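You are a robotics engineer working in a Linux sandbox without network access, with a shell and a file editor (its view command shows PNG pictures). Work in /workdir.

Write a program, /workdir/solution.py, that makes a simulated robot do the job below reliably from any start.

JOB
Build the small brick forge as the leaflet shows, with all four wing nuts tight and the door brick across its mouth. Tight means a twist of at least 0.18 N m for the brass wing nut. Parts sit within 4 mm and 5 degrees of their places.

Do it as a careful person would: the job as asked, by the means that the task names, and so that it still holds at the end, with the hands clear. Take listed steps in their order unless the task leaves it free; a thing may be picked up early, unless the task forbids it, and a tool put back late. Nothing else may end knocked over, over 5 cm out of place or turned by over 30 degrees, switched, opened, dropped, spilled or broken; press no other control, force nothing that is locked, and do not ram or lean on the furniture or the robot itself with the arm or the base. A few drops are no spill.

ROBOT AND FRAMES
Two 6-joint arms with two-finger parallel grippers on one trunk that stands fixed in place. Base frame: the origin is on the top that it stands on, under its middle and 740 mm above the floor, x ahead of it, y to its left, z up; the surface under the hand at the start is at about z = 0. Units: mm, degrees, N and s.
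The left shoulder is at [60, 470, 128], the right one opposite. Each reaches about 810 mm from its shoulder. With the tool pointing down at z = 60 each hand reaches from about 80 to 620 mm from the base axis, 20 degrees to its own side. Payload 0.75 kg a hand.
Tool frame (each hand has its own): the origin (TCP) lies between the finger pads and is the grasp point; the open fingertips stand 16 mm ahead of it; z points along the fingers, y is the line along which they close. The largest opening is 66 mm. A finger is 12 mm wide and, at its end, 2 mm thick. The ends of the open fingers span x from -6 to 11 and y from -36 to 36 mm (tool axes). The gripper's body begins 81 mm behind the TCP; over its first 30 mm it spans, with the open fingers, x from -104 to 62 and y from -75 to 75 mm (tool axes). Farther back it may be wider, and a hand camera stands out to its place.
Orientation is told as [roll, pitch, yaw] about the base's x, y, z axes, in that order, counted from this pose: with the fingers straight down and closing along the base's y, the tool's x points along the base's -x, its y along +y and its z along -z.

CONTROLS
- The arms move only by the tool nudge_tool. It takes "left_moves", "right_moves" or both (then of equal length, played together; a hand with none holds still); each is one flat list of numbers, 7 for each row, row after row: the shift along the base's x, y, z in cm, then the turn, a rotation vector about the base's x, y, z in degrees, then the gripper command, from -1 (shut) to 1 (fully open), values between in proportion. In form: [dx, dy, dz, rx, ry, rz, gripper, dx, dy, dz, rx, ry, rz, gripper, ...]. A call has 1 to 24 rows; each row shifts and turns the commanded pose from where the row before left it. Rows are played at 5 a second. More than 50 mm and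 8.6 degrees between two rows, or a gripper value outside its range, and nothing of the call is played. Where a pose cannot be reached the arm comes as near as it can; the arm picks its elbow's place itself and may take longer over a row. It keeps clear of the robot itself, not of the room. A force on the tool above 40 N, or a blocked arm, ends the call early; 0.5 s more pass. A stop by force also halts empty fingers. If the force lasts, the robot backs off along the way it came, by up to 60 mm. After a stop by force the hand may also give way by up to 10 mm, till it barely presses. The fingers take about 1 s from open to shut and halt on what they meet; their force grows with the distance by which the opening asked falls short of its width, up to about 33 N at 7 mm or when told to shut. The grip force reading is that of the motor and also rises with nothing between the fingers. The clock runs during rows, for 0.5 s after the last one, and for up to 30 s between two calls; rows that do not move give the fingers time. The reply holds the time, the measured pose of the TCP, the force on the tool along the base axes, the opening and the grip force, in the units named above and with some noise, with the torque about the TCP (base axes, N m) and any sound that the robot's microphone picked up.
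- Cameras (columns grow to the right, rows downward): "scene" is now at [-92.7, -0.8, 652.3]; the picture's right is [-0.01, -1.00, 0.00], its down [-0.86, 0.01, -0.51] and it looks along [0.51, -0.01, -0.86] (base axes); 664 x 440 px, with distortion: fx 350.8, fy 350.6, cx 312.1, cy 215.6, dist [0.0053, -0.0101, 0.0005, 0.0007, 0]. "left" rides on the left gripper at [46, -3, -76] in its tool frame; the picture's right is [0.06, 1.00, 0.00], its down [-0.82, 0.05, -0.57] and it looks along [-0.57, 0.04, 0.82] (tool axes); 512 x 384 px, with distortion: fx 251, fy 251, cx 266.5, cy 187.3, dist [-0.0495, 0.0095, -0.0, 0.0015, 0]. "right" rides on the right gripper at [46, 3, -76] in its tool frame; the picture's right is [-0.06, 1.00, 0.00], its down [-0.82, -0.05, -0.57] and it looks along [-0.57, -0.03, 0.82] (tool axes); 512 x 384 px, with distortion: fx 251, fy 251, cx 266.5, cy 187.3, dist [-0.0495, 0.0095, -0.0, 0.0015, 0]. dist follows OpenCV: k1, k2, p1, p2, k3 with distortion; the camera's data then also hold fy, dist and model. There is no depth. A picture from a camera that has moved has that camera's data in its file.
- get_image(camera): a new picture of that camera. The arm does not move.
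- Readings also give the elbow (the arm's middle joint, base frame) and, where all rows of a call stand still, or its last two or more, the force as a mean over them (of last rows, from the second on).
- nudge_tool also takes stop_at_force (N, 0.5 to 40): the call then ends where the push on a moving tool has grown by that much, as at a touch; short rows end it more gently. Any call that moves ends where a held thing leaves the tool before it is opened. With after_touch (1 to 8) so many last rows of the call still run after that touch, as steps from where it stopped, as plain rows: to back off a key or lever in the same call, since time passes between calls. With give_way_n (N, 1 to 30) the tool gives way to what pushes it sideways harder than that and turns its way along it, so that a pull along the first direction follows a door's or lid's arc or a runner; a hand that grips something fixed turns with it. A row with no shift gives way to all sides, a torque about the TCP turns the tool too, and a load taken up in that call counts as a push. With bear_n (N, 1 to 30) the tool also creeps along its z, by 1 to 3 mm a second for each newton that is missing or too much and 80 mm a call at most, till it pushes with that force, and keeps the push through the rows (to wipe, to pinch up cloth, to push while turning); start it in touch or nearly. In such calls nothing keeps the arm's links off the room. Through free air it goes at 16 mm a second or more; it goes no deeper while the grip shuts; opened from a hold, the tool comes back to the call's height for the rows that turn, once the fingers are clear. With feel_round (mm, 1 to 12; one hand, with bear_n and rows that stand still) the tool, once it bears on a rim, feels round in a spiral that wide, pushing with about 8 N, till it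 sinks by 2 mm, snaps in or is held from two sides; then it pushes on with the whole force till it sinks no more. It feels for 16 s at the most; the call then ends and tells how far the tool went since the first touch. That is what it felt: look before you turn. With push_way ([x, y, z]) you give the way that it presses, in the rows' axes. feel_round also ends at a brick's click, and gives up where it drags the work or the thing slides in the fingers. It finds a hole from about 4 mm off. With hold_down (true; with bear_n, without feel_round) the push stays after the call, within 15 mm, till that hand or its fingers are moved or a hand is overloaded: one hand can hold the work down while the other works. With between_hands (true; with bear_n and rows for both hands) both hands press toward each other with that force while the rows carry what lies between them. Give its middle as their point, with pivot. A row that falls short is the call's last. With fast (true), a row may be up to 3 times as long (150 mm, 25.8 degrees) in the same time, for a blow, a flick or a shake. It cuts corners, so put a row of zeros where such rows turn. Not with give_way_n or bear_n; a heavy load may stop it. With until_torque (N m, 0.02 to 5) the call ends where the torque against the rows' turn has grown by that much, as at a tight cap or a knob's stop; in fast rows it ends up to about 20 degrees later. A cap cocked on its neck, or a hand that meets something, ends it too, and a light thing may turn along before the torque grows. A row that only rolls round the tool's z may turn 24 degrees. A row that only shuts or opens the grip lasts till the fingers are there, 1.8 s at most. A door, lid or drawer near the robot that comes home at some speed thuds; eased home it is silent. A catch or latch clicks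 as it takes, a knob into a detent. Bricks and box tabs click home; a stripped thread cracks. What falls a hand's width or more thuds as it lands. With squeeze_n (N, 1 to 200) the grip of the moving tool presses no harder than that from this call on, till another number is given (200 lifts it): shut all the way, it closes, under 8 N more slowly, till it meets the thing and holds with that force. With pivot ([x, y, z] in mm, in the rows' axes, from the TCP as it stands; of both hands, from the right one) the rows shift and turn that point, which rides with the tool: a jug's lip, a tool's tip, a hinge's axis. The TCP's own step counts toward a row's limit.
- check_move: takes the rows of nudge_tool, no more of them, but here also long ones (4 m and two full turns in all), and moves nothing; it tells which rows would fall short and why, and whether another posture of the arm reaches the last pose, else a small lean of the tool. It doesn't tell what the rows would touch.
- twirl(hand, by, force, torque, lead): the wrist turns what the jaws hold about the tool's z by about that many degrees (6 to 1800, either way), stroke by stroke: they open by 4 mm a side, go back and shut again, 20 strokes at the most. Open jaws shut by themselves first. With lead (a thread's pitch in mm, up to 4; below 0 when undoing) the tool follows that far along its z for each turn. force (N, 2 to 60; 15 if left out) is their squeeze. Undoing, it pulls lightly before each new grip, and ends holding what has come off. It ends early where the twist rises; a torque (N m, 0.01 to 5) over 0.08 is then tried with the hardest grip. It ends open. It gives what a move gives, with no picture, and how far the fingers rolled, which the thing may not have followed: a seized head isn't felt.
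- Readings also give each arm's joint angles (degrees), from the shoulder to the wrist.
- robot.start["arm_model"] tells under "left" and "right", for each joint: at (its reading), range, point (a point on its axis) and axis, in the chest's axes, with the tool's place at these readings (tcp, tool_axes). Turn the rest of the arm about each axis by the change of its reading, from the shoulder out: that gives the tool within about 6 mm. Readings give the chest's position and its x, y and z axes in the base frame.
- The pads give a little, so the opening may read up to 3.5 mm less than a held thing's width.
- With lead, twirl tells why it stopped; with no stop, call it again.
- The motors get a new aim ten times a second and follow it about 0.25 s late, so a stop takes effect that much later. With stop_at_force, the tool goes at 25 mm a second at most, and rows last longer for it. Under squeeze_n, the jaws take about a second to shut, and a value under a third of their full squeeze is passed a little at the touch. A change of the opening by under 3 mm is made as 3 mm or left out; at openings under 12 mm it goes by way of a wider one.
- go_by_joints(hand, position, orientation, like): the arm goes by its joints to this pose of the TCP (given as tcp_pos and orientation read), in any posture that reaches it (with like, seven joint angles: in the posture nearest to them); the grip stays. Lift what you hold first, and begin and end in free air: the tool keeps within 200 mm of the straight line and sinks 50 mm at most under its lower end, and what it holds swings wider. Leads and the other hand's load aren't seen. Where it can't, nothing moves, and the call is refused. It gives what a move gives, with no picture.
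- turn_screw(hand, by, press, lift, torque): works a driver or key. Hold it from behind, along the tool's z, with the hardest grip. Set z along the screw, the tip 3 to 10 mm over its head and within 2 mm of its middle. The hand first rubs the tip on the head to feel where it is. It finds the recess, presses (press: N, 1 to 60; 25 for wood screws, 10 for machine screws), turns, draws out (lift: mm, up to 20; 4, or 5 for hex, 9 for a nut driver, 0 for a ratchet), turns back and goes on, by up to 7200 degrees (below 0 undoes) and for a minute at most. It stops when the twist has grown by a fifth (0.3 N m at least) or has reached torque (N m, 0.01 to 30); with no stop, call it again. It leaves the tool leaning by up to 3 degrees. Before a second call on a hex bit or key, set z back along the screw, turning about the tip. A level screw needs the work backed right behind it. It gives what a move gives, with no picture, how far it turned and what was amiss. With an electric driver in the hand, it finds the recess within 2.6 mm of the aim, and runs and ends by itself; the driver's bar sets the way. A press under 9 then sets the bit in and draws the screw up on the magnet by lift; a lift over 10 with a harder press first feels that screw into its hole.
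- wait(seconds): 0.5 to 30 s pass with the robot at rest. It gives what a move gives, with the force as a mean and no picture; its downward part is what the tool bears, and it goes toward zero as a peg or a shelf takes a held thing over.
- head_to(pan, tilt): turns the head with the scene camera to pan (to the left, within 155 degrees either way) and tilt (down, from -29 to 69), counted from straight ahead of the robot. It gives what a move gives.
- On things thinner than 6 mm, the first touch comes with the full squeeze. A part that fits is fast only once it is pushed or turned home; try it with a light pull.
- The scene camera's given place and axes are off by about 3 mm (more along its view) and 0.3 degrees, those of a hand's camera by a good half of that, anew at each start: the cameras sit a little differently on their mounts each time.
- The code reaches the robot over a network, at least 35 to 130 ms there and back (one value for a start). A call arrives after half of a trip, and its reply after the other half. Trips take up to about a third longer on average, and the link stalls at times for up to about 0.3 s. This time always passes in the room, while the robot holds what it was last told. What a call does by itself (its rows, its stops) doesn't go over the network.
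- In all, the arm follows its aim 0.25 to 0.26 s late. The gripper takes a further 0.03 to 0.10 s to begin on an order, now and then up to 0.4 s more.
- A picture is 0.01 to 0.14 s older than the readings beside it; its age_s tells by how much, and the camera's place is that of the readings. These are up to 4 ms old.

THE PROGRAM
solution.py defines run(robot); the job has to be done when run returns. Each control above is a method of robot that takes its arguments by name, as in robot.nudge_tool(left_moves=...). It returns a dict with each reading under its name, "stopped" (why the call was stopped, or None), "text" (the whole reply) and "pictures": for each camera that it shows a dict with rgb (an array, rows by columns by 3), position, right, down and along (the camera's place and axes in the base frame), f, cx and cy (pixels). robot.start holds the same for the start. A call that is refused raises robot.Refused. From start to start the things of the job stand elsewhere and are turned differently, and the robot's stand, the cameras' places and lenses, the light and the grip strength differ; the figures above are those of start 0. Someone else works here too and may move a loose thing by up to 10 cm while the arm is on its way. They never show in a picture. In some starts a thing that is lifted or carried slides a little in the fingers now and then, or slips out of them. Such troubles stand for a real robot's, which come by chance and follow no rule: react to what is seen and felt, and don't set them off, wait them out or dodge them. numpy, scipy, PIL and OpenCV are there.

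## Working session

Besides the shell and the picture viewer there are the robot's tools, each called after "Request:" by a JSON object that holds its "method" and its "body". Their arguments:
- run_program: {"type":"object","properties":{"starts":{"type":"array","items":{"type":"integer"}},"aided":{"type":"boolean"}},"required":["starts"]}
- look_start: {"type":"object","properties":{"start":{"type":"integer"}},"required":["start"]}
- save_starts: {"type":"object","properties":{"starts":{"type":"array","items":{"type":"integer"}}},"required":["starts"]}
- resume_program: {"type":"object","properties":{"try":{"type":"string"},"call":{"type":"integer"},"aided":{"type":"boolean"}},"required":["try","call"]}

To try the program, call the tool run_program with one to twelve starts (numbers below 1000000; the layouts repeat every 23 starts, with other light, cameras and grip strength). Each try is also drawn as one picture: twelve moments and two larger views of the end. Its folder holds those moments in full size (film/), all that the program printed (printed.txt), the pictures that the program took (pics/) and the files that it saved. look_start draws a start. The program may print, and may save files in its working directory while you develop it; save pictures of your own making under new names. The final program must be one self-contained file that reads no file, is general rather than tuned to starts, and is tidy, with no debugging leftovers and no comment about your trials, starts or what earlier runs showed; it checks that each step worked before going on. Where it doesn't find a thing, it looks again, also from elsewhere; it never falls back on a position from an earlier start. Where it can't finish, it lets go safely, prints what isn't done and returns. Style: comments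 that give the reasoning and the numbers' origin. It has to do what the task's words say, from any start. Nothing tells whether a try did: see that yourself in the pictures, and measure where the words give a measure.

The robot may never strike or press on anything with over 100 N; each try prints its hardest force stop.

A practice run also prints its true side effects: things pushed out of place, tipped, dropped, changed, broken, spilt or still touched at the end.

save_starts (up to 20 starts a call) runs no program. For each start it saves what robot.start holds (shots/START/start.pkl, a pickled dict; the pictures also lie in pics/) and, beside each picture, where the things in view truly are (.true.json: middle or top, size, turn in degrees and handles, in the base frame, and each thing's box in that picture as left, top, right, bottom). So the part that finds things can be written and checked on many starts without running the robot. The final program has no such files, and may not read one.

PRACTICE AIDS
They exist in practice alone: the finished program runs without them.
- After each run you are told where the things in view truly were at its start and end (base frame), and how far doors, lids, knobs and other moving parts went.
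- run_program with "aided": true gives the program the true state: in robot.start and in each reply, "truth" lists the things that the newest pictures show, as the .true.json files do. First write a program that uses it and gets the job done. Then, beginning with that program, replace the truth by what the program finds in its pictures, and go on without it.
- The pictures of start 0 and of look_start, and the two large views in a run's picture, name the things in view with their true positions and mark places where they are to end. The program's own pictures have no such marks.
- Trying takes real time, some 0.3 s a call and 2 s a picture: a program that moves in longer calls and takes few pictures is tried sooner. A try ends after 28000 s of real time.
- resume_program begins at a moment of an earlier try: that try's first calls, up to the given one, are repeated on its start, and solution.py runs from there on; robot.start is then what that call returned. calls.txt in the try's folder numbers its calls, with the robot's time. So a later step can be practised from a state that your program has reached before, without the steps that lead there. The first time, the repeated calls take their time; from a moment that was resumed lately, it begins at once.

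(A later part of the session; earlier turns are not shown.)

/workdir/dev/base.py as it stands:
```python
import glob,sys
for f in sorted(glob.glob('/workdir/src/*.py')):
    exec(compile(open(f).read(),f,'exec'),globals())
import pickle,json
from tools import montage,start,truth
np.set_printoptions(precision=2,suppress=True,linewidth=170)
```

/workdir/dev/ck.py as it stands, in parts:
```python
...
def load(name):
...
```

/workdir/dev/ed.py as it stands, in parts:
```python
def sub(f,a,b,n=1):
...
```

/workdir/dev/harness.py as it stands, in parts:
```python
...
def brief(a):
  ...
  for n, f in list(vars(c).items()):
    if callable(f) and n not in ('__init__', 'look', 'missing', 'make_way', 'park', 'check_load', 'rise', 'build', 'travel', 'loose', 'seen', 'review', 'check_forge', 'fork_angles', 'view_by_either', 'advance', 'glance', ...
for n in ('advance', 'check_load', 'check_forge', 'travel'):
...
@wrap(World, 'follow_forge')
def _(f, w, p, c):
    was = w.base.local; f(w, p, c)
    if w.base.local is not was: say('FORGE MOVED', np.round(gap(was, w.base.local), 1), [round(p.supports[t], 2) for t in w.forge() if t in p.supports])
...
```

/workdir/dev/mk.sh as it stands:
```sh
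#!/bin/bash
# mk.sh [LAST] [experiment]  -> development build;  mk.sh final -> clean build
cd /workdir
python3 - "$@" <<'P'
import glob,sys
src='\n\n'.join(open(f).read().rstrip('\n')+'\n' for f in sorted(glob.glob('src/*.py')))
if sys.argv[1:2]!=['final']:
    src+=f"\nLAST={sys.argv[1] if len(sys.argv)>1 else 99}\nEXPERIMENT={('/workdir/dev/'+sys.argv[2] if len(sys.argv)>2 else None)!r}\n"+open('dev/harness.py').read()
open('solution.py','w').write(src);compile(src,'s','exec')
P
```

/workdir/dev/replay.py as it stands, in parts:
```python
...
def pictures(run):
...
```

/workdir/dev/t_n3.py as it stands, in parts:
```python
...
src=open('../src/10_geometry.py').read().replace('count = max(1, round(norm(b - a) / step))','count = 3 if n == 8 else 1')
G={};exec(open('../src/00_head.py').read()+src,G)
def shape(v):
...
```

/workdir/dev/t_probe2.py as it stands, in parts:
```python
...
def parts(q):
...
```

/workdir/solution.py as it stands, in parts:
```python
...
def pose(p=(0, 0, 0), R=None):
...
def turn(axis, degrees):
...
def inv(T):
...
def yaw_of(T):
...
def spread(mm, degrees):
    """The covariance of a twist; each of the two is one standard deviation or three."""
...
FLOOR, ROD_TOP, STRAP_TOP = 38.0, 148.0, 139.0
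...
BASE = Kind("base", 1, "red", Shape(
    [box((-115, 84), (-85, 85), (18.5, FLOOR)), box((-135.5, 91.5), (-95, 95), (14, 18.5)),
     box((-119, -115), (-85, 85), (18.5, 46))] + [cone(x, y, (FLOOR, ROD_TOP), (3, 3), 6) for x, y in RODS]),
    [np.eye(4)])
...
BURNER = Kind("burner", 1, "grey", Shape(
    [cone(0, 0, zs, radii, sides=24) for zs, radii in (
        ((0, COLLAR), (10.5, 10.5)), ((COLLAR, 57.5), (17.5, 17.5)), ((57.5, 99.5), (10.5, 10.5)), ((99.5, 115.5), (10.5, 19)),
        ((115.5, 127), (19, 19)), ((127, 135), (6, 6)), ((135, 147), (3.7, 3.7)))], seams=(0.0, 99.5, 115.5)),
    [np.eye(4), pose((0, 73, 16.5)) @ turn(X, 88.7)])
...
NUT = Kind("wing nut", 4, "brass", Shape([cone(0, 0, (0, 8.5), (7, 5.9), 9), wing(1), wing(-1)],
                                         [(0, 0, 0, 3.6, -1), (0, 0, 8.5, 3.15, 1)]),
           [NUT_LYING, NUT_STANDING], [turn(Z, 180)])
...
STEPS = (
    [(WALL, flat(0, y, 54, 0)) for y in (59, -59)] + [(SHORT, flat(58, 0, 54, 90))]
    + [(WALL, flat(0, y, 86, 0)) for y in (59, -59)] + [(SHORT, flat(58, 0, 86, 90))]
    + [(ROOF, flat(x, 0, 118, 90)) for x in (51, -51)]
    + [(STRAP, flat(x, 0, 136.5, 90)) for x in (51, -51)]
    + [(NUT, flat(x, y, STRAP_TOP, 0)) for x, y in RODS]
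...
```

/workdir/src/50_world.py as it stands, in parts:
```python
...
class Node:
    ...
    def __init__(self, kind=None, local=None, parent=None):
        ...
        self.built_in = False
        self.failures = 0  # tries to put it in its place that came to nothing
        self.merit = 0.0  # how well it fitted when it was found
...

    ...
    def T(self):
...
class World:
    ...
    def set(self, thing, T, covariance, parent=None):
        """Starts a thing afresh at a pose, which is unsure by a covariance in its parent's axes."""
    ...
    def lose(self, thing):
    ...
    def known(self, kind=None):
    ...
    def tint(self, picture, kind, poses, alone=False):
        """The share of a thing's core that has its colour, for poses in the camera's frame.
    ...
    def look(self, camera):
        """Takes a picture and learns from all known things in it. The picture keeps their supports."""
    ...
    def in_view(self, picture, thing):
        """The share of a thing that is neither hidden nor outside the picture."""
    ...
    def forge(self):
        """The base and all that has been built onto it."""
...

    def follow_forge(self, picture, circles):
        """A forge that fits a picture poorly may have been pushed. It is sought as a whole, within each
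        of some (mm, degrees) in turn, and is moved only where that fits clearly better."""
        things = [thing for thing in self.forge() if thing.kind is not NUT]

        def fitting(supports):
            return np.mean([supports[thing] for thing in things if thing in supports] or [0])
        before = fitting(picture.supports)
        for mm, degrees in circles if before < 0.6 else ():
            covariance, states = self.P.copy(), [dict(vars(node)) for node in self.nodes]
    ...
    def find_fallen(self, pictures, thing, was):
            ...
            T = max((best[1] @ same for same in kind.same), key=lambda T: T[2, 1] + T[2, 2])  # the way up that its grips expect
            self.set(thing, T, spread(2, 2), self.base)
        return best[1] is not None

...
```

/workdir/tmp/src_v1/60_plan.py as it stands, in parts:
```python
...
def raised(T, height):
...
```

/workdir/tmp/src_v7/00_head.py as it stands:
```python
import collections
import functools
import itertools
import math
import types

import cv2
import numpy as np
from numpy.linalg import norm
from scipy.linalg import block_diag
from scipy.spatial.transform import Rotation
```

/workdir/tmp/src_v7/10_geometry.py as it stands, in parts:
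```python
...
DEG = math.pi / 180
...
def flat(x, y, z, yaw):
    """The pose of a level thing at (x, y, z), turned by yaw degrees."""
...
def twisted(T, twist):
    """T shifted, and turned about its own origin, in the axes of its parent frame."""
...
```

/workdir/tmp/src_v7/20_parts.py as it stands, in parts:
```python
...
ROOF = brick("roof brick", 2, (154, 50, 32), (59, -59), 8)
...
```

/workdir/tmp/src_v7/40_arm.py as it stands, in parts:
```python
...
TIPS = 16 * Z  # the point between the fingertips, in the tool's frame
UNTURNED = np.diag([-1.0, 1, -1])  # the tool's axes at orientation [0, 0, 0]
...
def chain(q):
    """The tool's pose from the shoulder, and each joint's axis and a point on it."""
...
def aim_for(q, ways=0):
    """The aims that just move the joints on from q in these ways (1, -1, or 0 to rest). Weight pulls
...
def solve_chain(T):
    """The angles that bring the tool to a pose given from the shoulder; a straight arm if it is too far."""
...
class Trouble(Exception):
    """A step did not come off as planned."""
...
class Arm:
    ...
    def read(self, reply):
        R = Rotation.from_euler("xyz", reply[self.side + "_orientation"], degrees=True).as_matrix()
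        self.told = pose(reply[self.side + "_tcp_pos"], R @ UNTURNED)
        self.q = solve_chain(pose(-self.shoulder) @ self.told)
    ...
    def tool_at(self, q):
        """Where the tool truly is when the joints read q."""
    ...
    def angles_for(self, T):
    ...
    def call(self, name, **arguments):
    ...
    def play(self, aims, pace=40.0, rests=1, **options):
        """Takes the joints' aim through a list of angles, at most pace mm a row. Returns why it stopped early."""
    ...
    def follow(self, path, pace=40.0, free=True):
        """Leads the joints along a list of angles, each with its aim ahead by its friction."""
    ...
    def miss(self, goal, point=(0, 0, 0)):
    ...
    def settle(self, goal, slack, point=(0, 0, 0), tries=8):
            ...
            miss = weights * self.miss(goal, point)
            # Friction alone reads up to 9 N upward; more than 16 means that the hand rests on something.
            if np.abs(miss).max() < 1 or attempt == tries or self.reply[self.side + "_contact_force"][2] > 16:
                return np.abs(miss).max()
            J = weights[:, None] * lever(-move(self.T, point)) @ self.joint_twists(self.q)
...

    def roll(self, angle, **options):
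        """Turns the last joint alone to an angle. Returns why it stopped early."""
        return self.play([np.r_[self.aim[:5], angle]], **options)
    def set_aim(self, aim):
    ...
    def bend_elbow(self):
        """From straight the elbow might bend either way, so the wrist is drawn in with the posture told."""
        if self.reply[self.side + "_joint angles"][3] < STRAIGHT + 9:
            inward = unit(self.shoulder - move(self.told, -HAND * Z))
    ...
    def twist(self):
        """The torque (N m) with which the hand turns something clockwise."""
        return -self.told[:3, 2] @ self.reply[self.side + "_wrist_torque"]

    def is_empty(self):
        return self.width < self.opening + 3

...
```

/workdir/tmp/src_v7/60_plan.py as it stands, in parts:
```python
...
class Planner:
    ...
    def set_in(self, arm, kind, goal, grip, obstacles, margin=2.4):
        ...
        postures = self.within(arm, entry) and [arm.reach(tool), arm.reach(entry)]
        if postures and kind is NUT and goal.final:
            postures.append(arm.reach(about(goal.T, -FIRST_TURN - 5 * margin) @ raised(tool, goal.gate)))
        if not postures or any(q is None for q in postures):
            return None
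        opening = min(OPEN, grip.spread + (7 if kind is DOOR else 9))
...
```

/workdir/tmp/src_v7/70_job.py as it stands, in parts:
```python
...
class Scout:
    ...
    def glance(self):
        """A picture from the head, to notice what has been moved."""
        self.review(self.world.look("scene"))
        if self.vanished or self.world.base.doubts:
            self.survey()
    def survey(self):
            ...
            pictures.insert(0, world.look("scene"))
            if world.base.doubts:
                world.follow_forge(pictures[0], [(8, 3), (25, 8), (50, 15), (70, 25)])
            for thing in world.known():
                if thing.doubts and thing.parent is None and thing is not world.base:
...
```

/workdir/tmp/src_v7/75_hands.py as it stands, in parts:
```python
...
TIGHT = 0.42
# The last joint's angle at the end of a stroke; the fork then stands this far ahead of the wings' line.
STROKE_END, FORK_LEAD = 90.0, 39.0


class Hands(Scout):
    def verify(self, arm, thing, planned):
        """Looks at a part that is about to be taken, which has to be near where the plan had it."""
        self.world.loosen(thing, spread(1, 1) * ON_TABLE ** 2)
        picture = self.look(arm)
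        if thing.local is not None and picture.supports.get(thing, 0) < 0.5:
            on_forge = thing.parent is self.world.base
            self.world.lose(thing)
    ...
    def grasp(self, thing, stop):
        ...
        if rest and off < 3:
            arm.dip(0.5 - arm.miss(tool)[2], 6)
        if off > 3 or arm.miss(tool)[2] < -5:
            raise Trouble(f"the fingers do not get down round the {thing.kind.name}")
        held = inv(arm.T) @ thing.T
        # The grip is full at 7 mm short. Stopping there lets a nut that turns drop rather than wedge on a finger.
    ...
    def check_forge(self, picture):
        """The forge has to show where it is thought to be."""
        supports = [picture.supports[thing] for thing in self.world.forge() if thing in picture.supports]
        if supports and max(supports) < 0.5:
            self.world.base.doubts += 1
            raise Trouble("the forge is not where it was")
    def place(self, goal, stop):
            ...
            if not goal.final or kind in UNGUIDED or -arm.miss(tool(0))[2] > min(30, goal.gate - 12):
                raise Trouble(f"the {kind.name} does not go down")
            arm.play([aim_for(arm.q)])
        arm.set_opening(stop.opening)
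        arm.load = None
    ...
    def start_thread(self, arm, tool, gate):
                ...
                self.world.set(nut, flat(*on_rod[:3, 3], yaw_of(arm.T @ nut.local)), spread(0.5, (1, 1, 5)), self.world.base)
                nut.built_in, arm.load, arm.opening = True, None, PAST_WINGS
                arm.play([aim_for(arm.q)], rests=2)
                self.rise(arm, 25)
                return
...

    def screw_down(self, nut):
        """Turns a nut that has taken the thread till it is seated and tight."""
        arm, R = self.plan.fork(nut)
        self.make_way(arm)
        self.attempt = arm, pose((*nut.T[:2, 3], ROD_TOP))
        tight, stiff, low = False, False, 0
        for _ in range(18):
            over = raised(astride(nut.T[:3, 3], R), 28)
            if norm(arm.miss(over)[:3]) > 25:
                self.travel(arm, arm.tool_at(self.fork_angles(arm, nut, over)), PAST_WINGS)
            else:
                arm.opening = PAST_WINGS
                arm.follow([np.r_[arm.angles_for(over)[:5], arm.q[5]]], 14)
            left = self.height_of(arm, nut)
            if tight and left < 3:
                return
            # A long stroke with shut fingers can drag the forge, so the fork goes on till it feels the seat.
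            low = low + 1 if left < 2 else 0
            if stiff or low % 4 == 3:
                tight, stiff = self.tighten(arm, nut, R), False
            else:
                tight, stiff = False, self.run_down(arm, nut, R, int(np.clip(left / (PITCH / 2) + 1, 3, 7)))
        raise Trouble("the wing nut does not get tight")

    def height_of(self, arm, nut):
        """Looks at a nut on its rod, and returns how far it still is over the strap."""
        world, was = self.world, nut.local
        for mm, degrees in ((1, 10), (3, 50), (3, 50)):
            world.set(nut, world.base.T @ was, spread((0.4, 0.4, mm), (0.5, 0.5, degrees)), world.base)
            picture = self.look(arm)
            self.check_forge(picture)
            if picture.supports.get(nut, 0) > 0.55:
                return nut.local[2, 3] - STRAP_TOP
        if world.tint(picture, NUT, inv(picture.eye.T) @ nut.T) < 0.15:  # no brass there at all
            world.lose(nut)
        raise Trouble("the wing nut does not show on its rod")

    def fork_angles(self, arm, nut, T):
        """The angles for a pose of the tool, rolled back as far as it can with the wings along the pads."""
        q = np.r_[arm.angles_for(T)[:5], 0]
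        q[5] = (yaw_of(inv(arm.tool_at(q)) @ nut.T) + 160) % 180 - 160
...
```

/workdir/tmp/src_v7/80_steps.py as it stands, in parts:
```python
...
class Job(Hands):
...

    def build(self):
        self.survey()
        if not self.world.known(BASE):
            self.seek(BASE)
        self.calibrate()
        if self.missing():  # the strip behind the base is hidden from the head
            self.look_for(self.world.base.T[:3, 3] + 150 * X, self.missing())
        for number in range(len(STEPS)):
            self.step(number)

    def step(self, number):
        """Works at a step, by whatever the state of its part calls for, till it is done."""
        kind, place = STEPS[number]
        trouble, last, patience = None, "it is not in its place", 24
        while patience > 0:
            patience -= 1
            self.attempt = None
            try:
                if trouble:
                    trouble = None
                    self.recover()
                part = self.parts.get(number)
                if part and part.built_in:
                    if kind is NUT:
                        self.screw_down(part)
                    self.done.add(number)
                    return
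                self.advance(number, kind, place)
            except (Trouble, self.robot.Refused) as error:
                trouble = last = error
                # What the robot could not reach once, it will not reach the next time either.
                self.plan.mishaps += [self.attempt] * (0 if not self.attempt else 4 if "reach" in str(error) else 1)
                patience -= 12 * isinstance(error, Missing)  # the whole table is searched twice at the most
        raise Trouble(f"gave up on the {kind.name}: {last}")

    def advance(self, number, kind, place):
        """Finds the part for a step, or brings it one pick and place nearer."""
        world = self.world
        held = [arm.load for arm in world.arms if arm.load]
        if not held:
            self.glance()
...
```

```bash
cd /workdir; grep -h "TROUBLE" runs/035_*/notes.txt runs/036_start1{75,77,78,80,81,82}/notes.txt | sed 's/^\[[^]]*\] *//; s/[0-9.]\+/N/g' | cut -c1-90 | sort | uniq -c | sort -rn
```

```text
     21 TROUBLE no way to bring the door brick to its place
     20 TROUBLE the door brick has shifted on the forge
     11 TROUBLE no way to bring the burner brick to its place
      8 TROUBLE the burner brick has shifted on the forge
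      6 TROUBLE injected drop
      4 TROUBLE the wing nut is not where it was
      4 TROUBLE the right arm was stopped: out of reach
      4 TROUBLE the left arm was stopped: stopped in row N (left hand): the held thing left the to
      3 TROUBLE the right arm was stopped: stopped in row N (right hand): the held thing left the 
      2 TROUBLE the wing nut's thread does not take
      2 TROUBLE the wall brick is not where it was
      2 TROUBLE the right arm was stopped: stopped in row N (right hand): the force on the tool pa
      2 TROUBLE the right arm does not reach that far
      2 TROUBLE the left arm was stopped: stopped in row N (left hand): the force on the tool pass
      2 TROUBLE the door brick sits badly in the fingers
      2 TROUBLE the door brick does not show in the fingers
      1 TROUBLE the wing nut is not where it was seen
      1 TROUBLE the wall brick sits badly in the fingers
      1 TROUBLE the short brick does not go down
      1 TROUBLE the roof brick sits N mm and N degrees off
      1 TROUBLE the roof brick is not where it was
      1 TROUBLE the left arm was stopped: out of reach
      1 TROUBLE the left arm does not reach that far
      1 TROUBLE the forge is not where it was
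      1 TROUBLE the fingers met something over the burner brick
      1 TROUBLE the fingers do not get down round the wing nut
      1 TROUBLE the fingers do not get down round the short brick
      1 TROUBLE the fingers closed to N mm on the burner brick
      1 TROUBLE no room for this grip on the burner brick
      1 TROUBLE no clear path for the right arm
      1 TROUBLE gave up on the door brick: the door brick has shifted on the forge
      1 TROUBLE gave up on the door brick: no way to bring the door brick to its place
      1 TROUBLE gave up on the burner brick: no way to bring the burner brick to its place
```

```bash
cd /workdir; cat dev/ed.py; python3 - <<'P'
import sys; sys.path.insert(0,'dev')
from ed import sub
# ---- arm
sub('40_arm.py', '''            # Friction alone reads up to 9 N upward; more than 16 means that the hand rests on something.
            if np.abs(miss).max() < 1 or attempt == tries or self.reply[self.side + "_contact_force"][2] > 16:
''', '''            if np.abs(miss).max() < 1 or attempt == tries or self.bears_down():
''')
sub('40_arm.py', '''    def roll(self, angle, **options):
''', '''    def ease(self, rests=1):
        """Takes the aim back to where the arm is, so that it no longer presses on anything."""
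        self.play([aim_for(self.q)], rests=rests)

    def roll(self, angle, **options):
''')
sub('40_arm.py', '''    def is_empty(self):
''', '''    def bears_down(self):
        """Friction alone reads up to 9 N upward; more than 16 means that the hand rests on something."""
        return self.reply[self.side + "_contact_force"][2] > 16

    def is_empty(self):
''')
# ---- world
sub('50_world.py', '''        self.failures = 0  #''', '''        self.stiff = self.tight = False  # a nut that resists turning, and one that has taken the full twist
        self.failures = 0  #''')
sub('50_world.py', '''    def follow_forge(self, picture, circles):
        """A forge that fits a picture poorly may have been pushed. It is sought as a whole, within each
        of some (mm, degrees) in turn, and is moved only where that fits clearly better."""
        things = [thing for thing in self.forge() if thing.kind is not NUT]

        def fitting(supports):
            return np.mean([supports[thing] for thing in things if thing in supports] or [0])
        before = fitting(picture.supports)
''', '''    def forge_supports(self, supports):
        """Those of some supports that tell of the forge's place. A round nut or burner would fit a turned forge too."""
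        return [supports[thing] for thing in self.forge() if thing in supports and thing.kind is not NUT]

    def follow_forge(self, picture, circles=((8, 3), (25, 8), (50, 15), (70, 25))):
        """A forge that fits a picture poorly may have been pushed. It is sought as a whole, within each
        of some (mm, degrees) in turn, and is moved only where that fits clearly better."""
        def fitting(supports):
            return np.mean(self.forge_supports(supports) or [0])
        things = [thing for thing in self.forge() if thing.kind is not NUT]
        before = fitting(picture.supports) if things else 1
''')
sub('50_world.py', '''        """Those of some supports that tell of the forge's place. A round nut or burner would fit a turned forge too."""
''', '''        """Those of some supports that tell where the forge is. A nut is too small for that."""
''')
sub('50_world.py', '''            self.set(thing, T, spread(2, 2), self.base)
''', '''            if any(np.abs((T[2] - rest[2]) * [40, 40, 40, 1]).max() < 4 for rest in kind.rests):  # it lies on the table
                self.set(thing, T, spread(2, 2))
            else:
                self.set(thing, T, spread(2, 2), self.base)
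''')
# ---- plan
sub('60_plan.py', '''        if postures and kind is NUT and goal.final:
            postures''', '''        if postures and kind is NUT and goal.final:
            if tool[2, 2] > -0.75:  # a hand that leans by over 40 degrees sweeps too wide as it turns the nut
                return None
            postures''')
# ---- job
sub('70_job.py', '''        self.review(self.world.look("scene"))
        if self.vanished''', '''        picture = self.world.look("scene")
        self.world.follow_forge(picture)
        self.review(picture)
        if self.vanished''')
sub('70_job.py', '''            if world.base.doubts:
                world.follow_forge(pictures[0], [(8, 3), (25, 8), (50, 15), (70, 25)])
''', '''            world.follow_forge(pictures[0])
''')
# ---- hands
sub('75_hands.py', '''            arm.dip(0.5 - arm.miss(tool)[2], 6)
''', '''            arm.dip(0.5 - arm.miss(tool)[2], 6)
            if arm.bears_down():
                arm.ease()
''')
sub('75_hands.py', '''        supports = [picture.supports[thing] for thing in self.world.forge() if thing in picture.supports]
        if supports and max(supports) < 0.5:
''', '''        if max(self.world.forge_supports(picture.supports), default=1) < 0.5:
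''')
sub('75_hands.py', '''                raise Trouble(f"the {kind.name} does not go down")
            arm.play([aim_for(arm.q)])
''', '''                raise Trouble(f"the {kind.name} does not go down")
            arm.ease()
''')
sub('75_hands.py', '''                nut.built_in, arm.load, arm.opening = True, None, PAST_WINGS
                arm.play([aim_for(arm.q)], rests=2)
''', '''                nut.built_in, nut.stiff, nut.tight = True, False, False
                arm.load, arm.opening = None, PAST_WINGS
                arm.ease(2)
''')
s=open('src/75_hands.py').read()
i=s.index('    def screw_down(')
s=s[:i]+'''    def screw_down(self, nut):
        """Turns a nut that has taken the thread till it is seated and tight."""
        arm, R = self.plan.fork(nut)
        self.make_way(arm)
        self.attempt = arm, pose((*nut.T[:2, 3], ROD_TOP))
        low = snags = 0
        for _ in range(18):
            over = raised(astride(nut.T[:3, 3], R), 28)
            if norm(arm.miss(over)[:3]) > 25:
                self.travel(arm, arm.tool_at(self.fork_angles(arm, nut, over)), PAST_WINGS)
            else:
                arm.opening = PAST_WINGS
                arm.follow([np.r_[arm.angles_for(over)[:5], arm.q[5]]], 14)
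            left = self.height_of(arm, nut)
            if nut.tight and left < 3:
                return
            # A long stroke with shut fingers can drag the forge, so the fork goes on till it feels the seat.
            low = low + 1 if left < 2 else 0
            if nut.stiff or low % 4 == 3:
                self.tighten(arm, nut, R)
            elif self.run_down(arm, nut, R, int(np.clip(left / (PITCH / 2) + 1, 3, 7))):
                snags += 1  # well over the strap, it is more likely a finger that has caught
                nut.stiff = nut.local[2, 3] < STRAP_TOP + NEARLY_SEATED or snags % 2 == 0
        raise Trouble("the wing nut does not get tight")

    def height_of(self, arm, nut):
        """Looks at a nut on its rod, and returns how far it still is over the strap."""
        world, was = self.world, nut.local
        for mm, degrees in ((1, 10), (3, 50), (3, 50)):
            world.set(nut, world.base.T @ was, spread((0.4, 0.4, mm), (0.5, 0.5, degrees)), world.base)
            picture = self.look(arm)
            self.check_forge(picture)
            if picture.supports.get(nut, 0) > 0.55:
                return nut.local[2, 3] - STRAP_TOP
        if world.in_view(picture, nut) > 0.5 and world.tint(picture, NUT, inv(picture.eye.T) @ nut.T) < 0.15:  # no brass there
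            world.lose(nut)
        raise Trouble("the wing nut does not show on its rod")

    def fork_angles(self, arm, nut, T):
        """The angles for a pose of the tool, rolled back as far as it can with the wings along the pads."""
        q = np.r_[arm.angles_for(T)[:5], 0]
        q[5] = (yaw_of(inv(arm.tool_at(q)) @ nut.T) + 160) % 180 - 160
        return q

    def straddle(self, arm, nut, goal, slack):
        """Rolls the hand back over a nut, and lowers the fingers either side of its boss. Returns whether they got there."""
        low, high = (self.fork_angles(arm, nut, raised(goal, h)) for h in (0, 10))
        high[5] = low[5]
        arm.set_aim(aim_for(high))
        arm.opening = 24  # 5 mm to spare on each side of the boss
        arm.follow([low], 10, free=False)
        return arm.settle(arm.tool_at(low), (slack, slack, 3, 2, 2, 8), TIPS, tries=3) < 1.4

    def swing(self, arm, goal, end, piece, **options):
        """Rolls the hand round a nut, a piece at a time. Returns whether the nut has resisted: by its torque,
        or by pushing the soft arm aside, which would go on to drag the forge."""
        for angle in np.linspace(arm.q[5], end, 1 + math.ceil((end - arm.q[5]) / piece))[1:]:
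            if arm.roll(angle, **options) or norm(arm.miss(goal, TIPS)[:2]) > 5:
                return True
        return False

    def run_down(self, arm, nut, R, strokes):
        """Spins a nut down by half turns: the fingers, a little apart, push its wings round like a fork.
        Returns whether it has resisted."""
        for _ in range(strokes):
            goal = astride(nut.T[:3, 3], R)
            if not self.straddle(arm, nut, goal, 2):
                return False
            start, arm.opening = arm.q[5], FORK
            resisted = self.swing(arm, goal, STROKE_END, 125 if nut.local[2, 3] > STRAP_TOP + NEARLY_SEATED else 60,
                                  pace=36, until_torque=0.15)
            nut.local = screwed(nut.local, arm.q[5] - start - FORK_LEAD)
            arm.opening = PAST_WINGS
            arm.play([aim_for(np.r_[arm.angles_for(raised(goal, 10))[:5], arm.q[5] - 5])], rests=2)
            if resisted:
                return True
        return False

    def tighten(self, arm, nut, R):
        """One slow stroke with the fingers shut on the boss, which ends once the nut takes the full twist."""
        def gripping():  # the boss is 11 to 14 mm thick, and the wings wedge the fingers apart as they bear
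            return 9 < arm.width < 23 and norm(arm.miss(goal, TIPS)[:2]) < 6.5
        goal = astride(nut.T[:3, 3], R, 0)
        self.straddle(arm, nut, goal, 1.2)
        for _ in range(3):
            if arm.miss(goal, TIPS)[2] < -1.2:
                arm.dip(-arm.miss(goal, TIPS)[2], 6, free=True)
        start, arm.opening = arm.q[5], 8
        arm.ease(3)
        if arm.miss(goal, TIPS)[2] > -2.5 and gripping():  # a finger that rides up on a wing would lever the forge away
            nut.stiff, before = self.swing(arm, goal, min(start + 200, STROKE_END + 30), 70, pace=20, until_torque=0.2), 0
            for _ in range(10 if nut.stiff else 0):
                if gripping() and (arm.twist > TIGHT or min(arm.twist, before) > 0.9 * TIGHT):
                    arm.call("wait", seconds=0.5)
                    nut.tight = arm.twist > 0.8 * TIGHT
                if nut.tight or not gripping():
                    break
                before = arm.twist
                arm.roll(arm.aim[5] + 4)
        nut.local = screwed(nut.local, arm.q[5] - start - 10)
        arm.opening = 30
        arm.ease(2)
'''
s=s.replace('''STROKE_END, FORK_LEAD = 90.0, 39.0

''','''STROKE_END, FORK_LEAD = 90.0, 39.0
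NEARLY_SEATED = 2.5  # mm over the strap; a picture puts a seated nut up to 1.5 mm high


def screwed(T, degrees):
    """The pose of a nut that has been pushed round clockwise."""
    degrees = max(0, degrees)
    return raised(T, -PITCH * degrees / 360) @ turn(Z, -degrees)

''')
open('src/75_hands.py','w').write(s)
# ---- steps
s=open('src/80_steps.py').read()
i=s.index('    def build(self)');j=s.index('    def advance(')
s=s[:i]+'''    def build(self):
        self.persist(self.take_stock, "finding the parts")
        for number in range(len(STEPS)):
            self.step(number)

    def persist(self, action, what):
        """Repeats an action till it says that it is through, and recovers from what goes wrong on the way."""
        trouble, last, patience = None, "it is not in its place", 24
        while patience > 0:
            patience -= 1
            self.attempt = None
            try:
                if trouble:
                    trouble = None
                    self.recover()
                if action():
                    return
            except (Trouble, self.robot.Refused) as error:
                trouble = last = error
                # What the robot could not reach once, it will not reach the next time either.
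                self.plan.mishaps += [self.attempt] * (0 if not self.attempt else 4 if "reach" in str(error) else 1)
                patience -= 12 * isinstance(error, Missing)  # the whole table is searched twice at the most
        raise Trouble(f"gave up on {what}: {last}")

    def take_stock(self):
        self.survey()
        if not self.world.known(BASE):
            self.seek(BASE)
        self.calibrate()
        if self.missing():  # the strip behind the base is hidden from the head
            self.look_for(self.world.base.T[:3, 3] + 150 * X, self.missing())
        if not self.world.known(BURNER):  # it is tall and topples at a touch, so it is sought before a hand goes low
            with contextlib.suppress(Missing):
                self.seek(BURNER)
        return True

    def step(self, number):
        """Works at a step, by whatever the state of its part calls for, till it is done."""
        def work():
            part = self.parts.get(number)
            if not (part and part.built_in):
                self.advance(number, kind, place)
                return False
            if kind is NUT:
                self.screw_down(part)
            return True
        kind, place = STEPS[number]
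        self.persist(work, f"the {kind.name}")
        self.done.add(number)

'''+s[j:]
open('src/80_steps.py','w').write(s)
sub('00_head.py','import collections\n','import collections\nimport contextlib\n')
P
sed -i "s/'free_up', 'rescue', 'to_come')/'free_up', 'rescue', 'to_come', 'persist', 'straddle', 'swing')/" dev/harness.py; dev/mk.sh; python3 -m pyflakes solution.py 2>/dev/null | head
```

```text
def sub(f,a,b,n=1):
    s=open('/workdir/src/'+f).read(); assert s.count(a)>=1,(f,a); assert n==0 or s.count(a)==n,(f,a,s.count(a)); open('/workdir/src/'+f,'w').write(s.replace(a,b))
```

```bash
cd /workdir; sed -i 's/^def _(f, w, p, c):/def _(f, w, p, *c):/; s/was = w.base.local; f(w, p, c)/was = w.base.local; f(w, p, *c)/' dev/harness.py; dev/mk.sh; cat dev/ck.py; ls tmp/ck | grep 171; grep -E "TROUBLE|INJECT|FALLEN|CHECKP" runs/036_start171/notes.txt | cut -c1-220 | head -30
```

```text
"""load a checkpoint offline: job=load('030_start2_1190')"""
from base import *
import os,time
_h=open('/workdir/dev/harness.py').read()
exec(_h[_h.index('def brief'):_h.index('def trace')]);exec(_h[_h.index('def restore'):_h.index('def checkpoint')])
class Dev: calls=0
class R:
    Refused=KeyError
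    def __init__(s,st): s.start=st
def load(name):
    job=Job(R(start(0)));restore(job,pickle.load(open(f'/workdir/tmp/ck/{name}.pkl','rb'))[1]);return job
036_start171_108.pkl
036_start171_136.pkl
036_start171_167.pkl
036_start171_196.pkl
036_start171_224.pkl
036_start171_23.pkl
036_start171_67.pkl
[23 46s] CHECKPOINT step 0 call 23
[67 121s] CHECKPOINT step 1 call 67
[108 196s] CHECKPOINT step 2 call 108
[136 240s] CHECKPOINT step 3 call 136
[167 287s] CHECKPOINT step 4 call 167
[196 330s] CHECKPOINT step 5 call 196
[224 368s] CHECKPOINT step 6 call 224
[235 391s]       INJECT late drop roof brick@[406.4  19.8 179.7]/-90
[237 395s]       TROUBLE injected drop
[251 426s]       FALLEN 3 True roof brick@[538.   17.3  15.7]/-89 2.3556921435732967 [([539.0, 12.0, 16.0], -89.0, 0)] cpu 20.6
[252 426s]   TROUBLE no way to bring the roof brick to its place
[255 449s]   TROUBLE no way to bring the roof brick to its place
[258 452s]   TROUBLE no way to bring the roof brick to its place
[261 454s]   TROUBLE no way to bring the roof brick to its place
[264 457s]   TROUBLE no way to bring the roof brick to its place
[267 459s]   TROUBLE no way to bring the roof brick to its place
[270 462s]   TROUBLE no way to bring the roof brick to its place
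[273 465s]   TROUBLE no way to bring the roof brick to its place
[276 467s]   TROUBLE no way to bring the roof brick to its place
[279 470s]   TROUBLE no way to bring the roof brick to its place
[282 472s]   TROUBLE no way to bring the roof brick to its place
[285 475s]   TROUBLE no way to bring the roof brick to its place
[288 478s]   TROUBLE no way to bring the roof brick to its place
[291 480s]   TROUBLE no way to bring the roof brick to its place
[294 483s]   TROUBLE no way to bring the roof brick to its place
[297 485s]   TROUBLE no way to bring the roof brick to its place
[300 488s]   TROUBLE no way to bring the roof brick to its place
[303 490s]   TROUBLE no way to bring the roof brick to its place
[306 493s]   TROUBLE no way to bring the roof brick to its place
[309 495s]   TROUBLE no way to bring the roof brick to its place
```

```bash
cd /workdir/dev; cat > t_171.py <<'P'
from ck import *
job=load('036_start171_224');w=job.world;pl=job.plan
print([(brief(t),t.built_in) for t in w.known()])
r=min(w.known(ROOF),key=lambda t:0 if not t.built_in else 1)
for r in w.known(ROOF): print(brief(r))
r=w.known(ROOF)[0]
w.set(r,flat(539,14,16,-89),spread(2,2))
t0=time.time()
print('effort',pl.effort(ROOF,r.T,pl.obstacles(r)),'awk',pl.is_awkward(r))
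print('holds',[(brief(s),round(s.cost,1)) for s in pl.holds(r,pl.obstacles(r),30)][:5])
p=pl.shove(r);print(p and (p.arm.side,brief(p.tool),p.stroke,brief(p.outcome)),time.time()-t0)
if p: print(pl.effort(ROOF,p.outcome,pl.obstacles(r)))
P
python3 t_171.py
```

```text
[('base@[344.5  13.6  -0. ]/0', False), ('leaflet@[563.7  13.6  -0. ]/1', False), ('holder@[423.4 421.8  -0. ]/2', False), ('wall brick@[344.7 -44.8  54. ]/0', True), ('wall brick@[344.6 -45.6  85.9]/0', True), ('wall brick@[344.4  72.4  86. ]/0', True), ('wall brick@[343.9  73.5  54. ]/0', True), ('short brick@[402.3  14.1  85.9]/-90', True), ('short brick@[402.3  13.1  53.8]/-90', True), ('roof brick@[  63.8 -108.5   16. ]/164', False), ('roof brick@[ 244.4 -199.4   16. ]/-93', False), ('strap@[ 359.7 -319.    14.5]/3', False), ('strap@[ 362.7 -375.2   14.5]/3', False), ('wing nut@[ 211.3 -463.     0. ]/0', False), ('wing nut@[ 509.8 -243.9    0. ]/0', False), ('wing nut@[ 528.9 -364.7    0. ]/0', False), ('wing nut@[ 658.2 -246.8    0. ]/0', False), ('burner brick@[ 448.5 -154.3   28. ]/-22', False), ('burner@[464.7 491.4  -0. ]/121', False), ('door brick@[503.7 185.9  -0.1]/-68', False)]
roof brick@[  63.8 -108.5   16. ]/164
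roof brick@[ 244.4 -199.4   16. ]/-93
effort 9 awk True
holds []
None 1.3074069023132324
```

```bash
cd /workdir/dev; cat t_plan.py | head -70
```

```text
"""Dry run of the Job's planning on true layouts: picks and places happen at once."""
from base import *
exec(open('viz.py').read())
import time,os
class R:
    Refused=KeyError
    def __init__(s,st): s.start=st
    def get_image(s,camera): return {'pictures':s.start['pictures']}
def lean(T): return round(180-tilt_of(T))
class Dry(Job):
    def glance(s): pass
    def recover(s): raise SystemExit
    def screw_down(s,nut): s.plan.fork(nut)
    def shove(s,th,p):
        s.txt+=f' SHOVE({p.arm.side[0]}{lean(p.tool)} {th.T[:2,3].round()}/{yaw_of(th.T):.0f}->{p.outcome[:2,3].round()}/{yaw_of(p.outcome):.0f}) ';s.world.set(th,p.outcome,spread(1,1))
    def carry(s,th,way):
        cost,pick,g,pl=way;k=th.kind
        s.txt+=(f' [{k.name[:5]}]' if k is not s.kind else '')+f'{pick.arm.side[0].upper()}{lean(pick.tool)}'+(f'd{pl.drop}' if pl.drop else '')+(f'({cost:.0f})' if cost>3 else '')+('SKEW' if k is NUT and pick.grip.cost>=4 and is_lying(k,th.T) else '')
        s.world.set(th,g.T if g.final or k is not NUT else flat(*g.T[:2,3],0,yaw_of(g.T))@(NUT_LYING if is_lying(NUT,g.T) else NUT_STANDING),spread(1,1),s.world.base if g.final else None);th.built_in=g.final
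for n in map(int,sys.argv[1:]):
    job=Dry(R(start(n)));w=job.world;P=job.plan;t0=time.time();rng=np.random.default_rng(n+int(os.environ.get('S',0)))
    for t in truth(n):
        k=NAMES[t['name']];th=[x for x in w.things if x.kind is k and x.local is None]
        if th: w.set(th[0],true_pose(t),spread(1,1))
        if k is STRAP: w.rack.append(th[0].T)
    p=w.take('scene');w.detect(p,[LEAFLET,HOLDER],least=.45);w.spot_nuts(p)
    for t in w.known(NUT):
        if t.sketchy: w.set(t,flat(*t.T[:2,3],0,rng.uniform(0,360))@NUT_LYING,spread(1,1))
    for t in w.things:
        if t.local is None and t.kind not in (LEAFLET,HOLDER):
            ob=P.obstacles();w.set(t,next(s for s in (s@t.kind.rests[0] for s in P.spots()) if s[1,3]<-200 and min(clearance(t.shape,s,*o,40) for o in ob)>35),spread(1,1))
    for a in w.arms:
        s=1 if a.side=='left' else -1;a.q=a.reach(grip_at((230,s*540,260),180+25*s,0,0))
    out=[]
    for i,(kind,place) in enumerate(STEPS):
        job.txt=kind.name[:5]+':';job.kind=kind
        try: job.step(i)
        except (SystemExit,Trouble):
            th=job.loose(kind)[0];job.txt+=f'FAIL(picks {len(P.holds(th,P.obstacles(th),30))} at {th.T[:3,3].round()} {round(yaw_of(th.T))})';w.set(th,w.base.T@place,spread(1,1),w.base);th.built_in=True
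        if not os.environ.get('F') or any(x in job.txt for x in ('FAIL','[')) or job.txt.count('L')+job.txt.count('R')>3: out.append(job.txt)
    print(n,round(time.time()-t0),' '.join(out),flush=True)
```

```bash
cd /workdir/dev; cat > t_mock.py <<'P'
from ck import *
import glob
name=sorted(glob.glob('../tmp/ck/036_start175_*'),key=lambda f:int(f.split('_')[-1][:-4]))[12]
job=load(os.path.basename(name)[:-4]);w=job.world
class Fake:
    Refused=KeyError
    def __init__(s): s.T={a.side:a.told.copy() for a in w.arms};s.width={a.side:42 for a in w.arms};s.n=0;s.tw=0
    def rep(s,stopped=None):
        r=dict(stopped=stopped,text='');s.n+=1
        for k,T in s.T.items():
            r[k+'_tcp_pos']=T[:3,3].tolist();r[k+'_orientation']=Rotation.from_matrix(T[:3,:3]@UNTURNED).as_euler('xyz',degrees=True).tolist()
            r[k+'_width']=max(13,s.width[k]);r[k+'_contact_force']=[0,0,0];r[k+'_wrist_torque']=np.array([0,0,s.tw]);r[k+'_joint angles']=[0,0,0,60,0,0,0]
        return r
    def nudge_tool(s,**k):
        side='left' if 'left_moves' in k else 'right'
        for row in np.reshape(k[side+'_moves'],(-1,7)):
            s.T[side]=twisted(s.T[side],row[:6]*[10,10,10,DEG,DEG,DEG]);s.width[side]=(row[6]+1)*33
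        stop='until_torque' in k and nut.local[2,3]<140
        s.tw=s.tw+0.1 if s.width[side]<10 and nut.local[2,3]<140 else 0
        return s.rep('torque' if stop else None)
    def go_by_joints(s,hand,position,orientation,like):
        s.T[hand]=pose(position,Rotation.from_euler('xyz',orientation,degrees=True).as_matrix()@UNTURNED);return s.rep()
    def wait(s,seconds): return s.rep()
f=Fake();job.robot=f
for a in w.arms: a.robot=f;a.read(f.rep())
nut=[t for t in w.known(NUT) if t.built_in][-1];nut.local=raised(nut.local,7);nut.stiff=nut.tight=False
def h(arm,nut): print(f.n,'height',round(nut.local[2,3]-139,2),nut.stiff,nut.tight);return nut.local[2,3]-139
job.height_of=h
job.screw_down(nut);print('ok',f.n)
P
python3 t_mock.py; (F=1 python3 t_plan.py 3 & F=1 python3 t_plan.py 8; wait)
```

```text
4 height 7.62 False False
39 height 3.61 False False
75 height 0.43 True False
82 height 0.43 True False
89 height 0.43 True False
96 height 0.43 True False
103 height 0.43 True False
110 height 0.43 True False
117 height 0.43 True False
124 height 0.43 True False
131 height 0.43 True False
138 height 0.43 True False
145 height 0.43 True False
152 height 0.43 True False
159 height 0.43 True False
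166 height 0.43 True False
173 height 0.43 True False
180 height 0.43 True False
8 65 
3 97 wall : [burne]R0(4) [wing ]R0(9)L35(6)L0d13Traceback (most recent call last):
  File "/workdir/dev/t_mock.py", line 29, in <module>
    job.screw_down(nut);print('ok',f.n)
    ~~~~~~~~~~~~~~^^^^^
  File "/workdir/src/75_hands.py", line 238, in screw_down
    raise Trouble("the wing nut does not get tight")
base.Trouble: the wing nut does not get tight
```

```bash
cd /workdir/dev; python3 - <<'P'
s=open('t_mock.py').read()
s=s.replace("        for k,T in s.T.items():\n","        for k,T in s.T.items():\n            a=[a for a in w.arms if a.side==k][0];q=solve_chain(pose(-a.shoulder)@T);T=pose(a.shoulder)@chain(2*q-aim_for(q,s.way[k]))[0]\n")
s=s.replace("s.n=0;","s.n=0;s.way={'left':0,'right':0};")
s=s.replace("            s.T[side]=twisted(s.T[side],row[:6]*[10,10,10,DEG,DEG,DEG]);","            a=[a for a in w.arms if a.side==side][0];q0=solve_chain(pose(-a.shoulder)@s.T[side]);s.T[side]=twisted(s.T[side],row[:6]*[10,10,10,DEG,DEG,DEG]);d=solve_chain(pose(-a.shoulder)@s.T[side])-q0;b=aim_for(q0,1)-aim_for(q0);s.way[side]=np.clip(s.way[side]+d/b,-1,1);")
open('t_mock.py','w').write(s)
P
python3 t_mock.py
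```

```text
4 height 7.62 False False
39 height 3.61 False False
75 height 0.43 True False
85 height 0.19 True True
ok 85
```

```bash
cd /workdir; echo "{}" > dev/FAULTS; rm -f tmp/ck/*; cp -r src tmp/src_v8; dev/mk.sh; cat dev/CAP; df -h /workdir | tail -1
```

```text
2000
/dev/vda        252G  6.3G   75G   8% /
```

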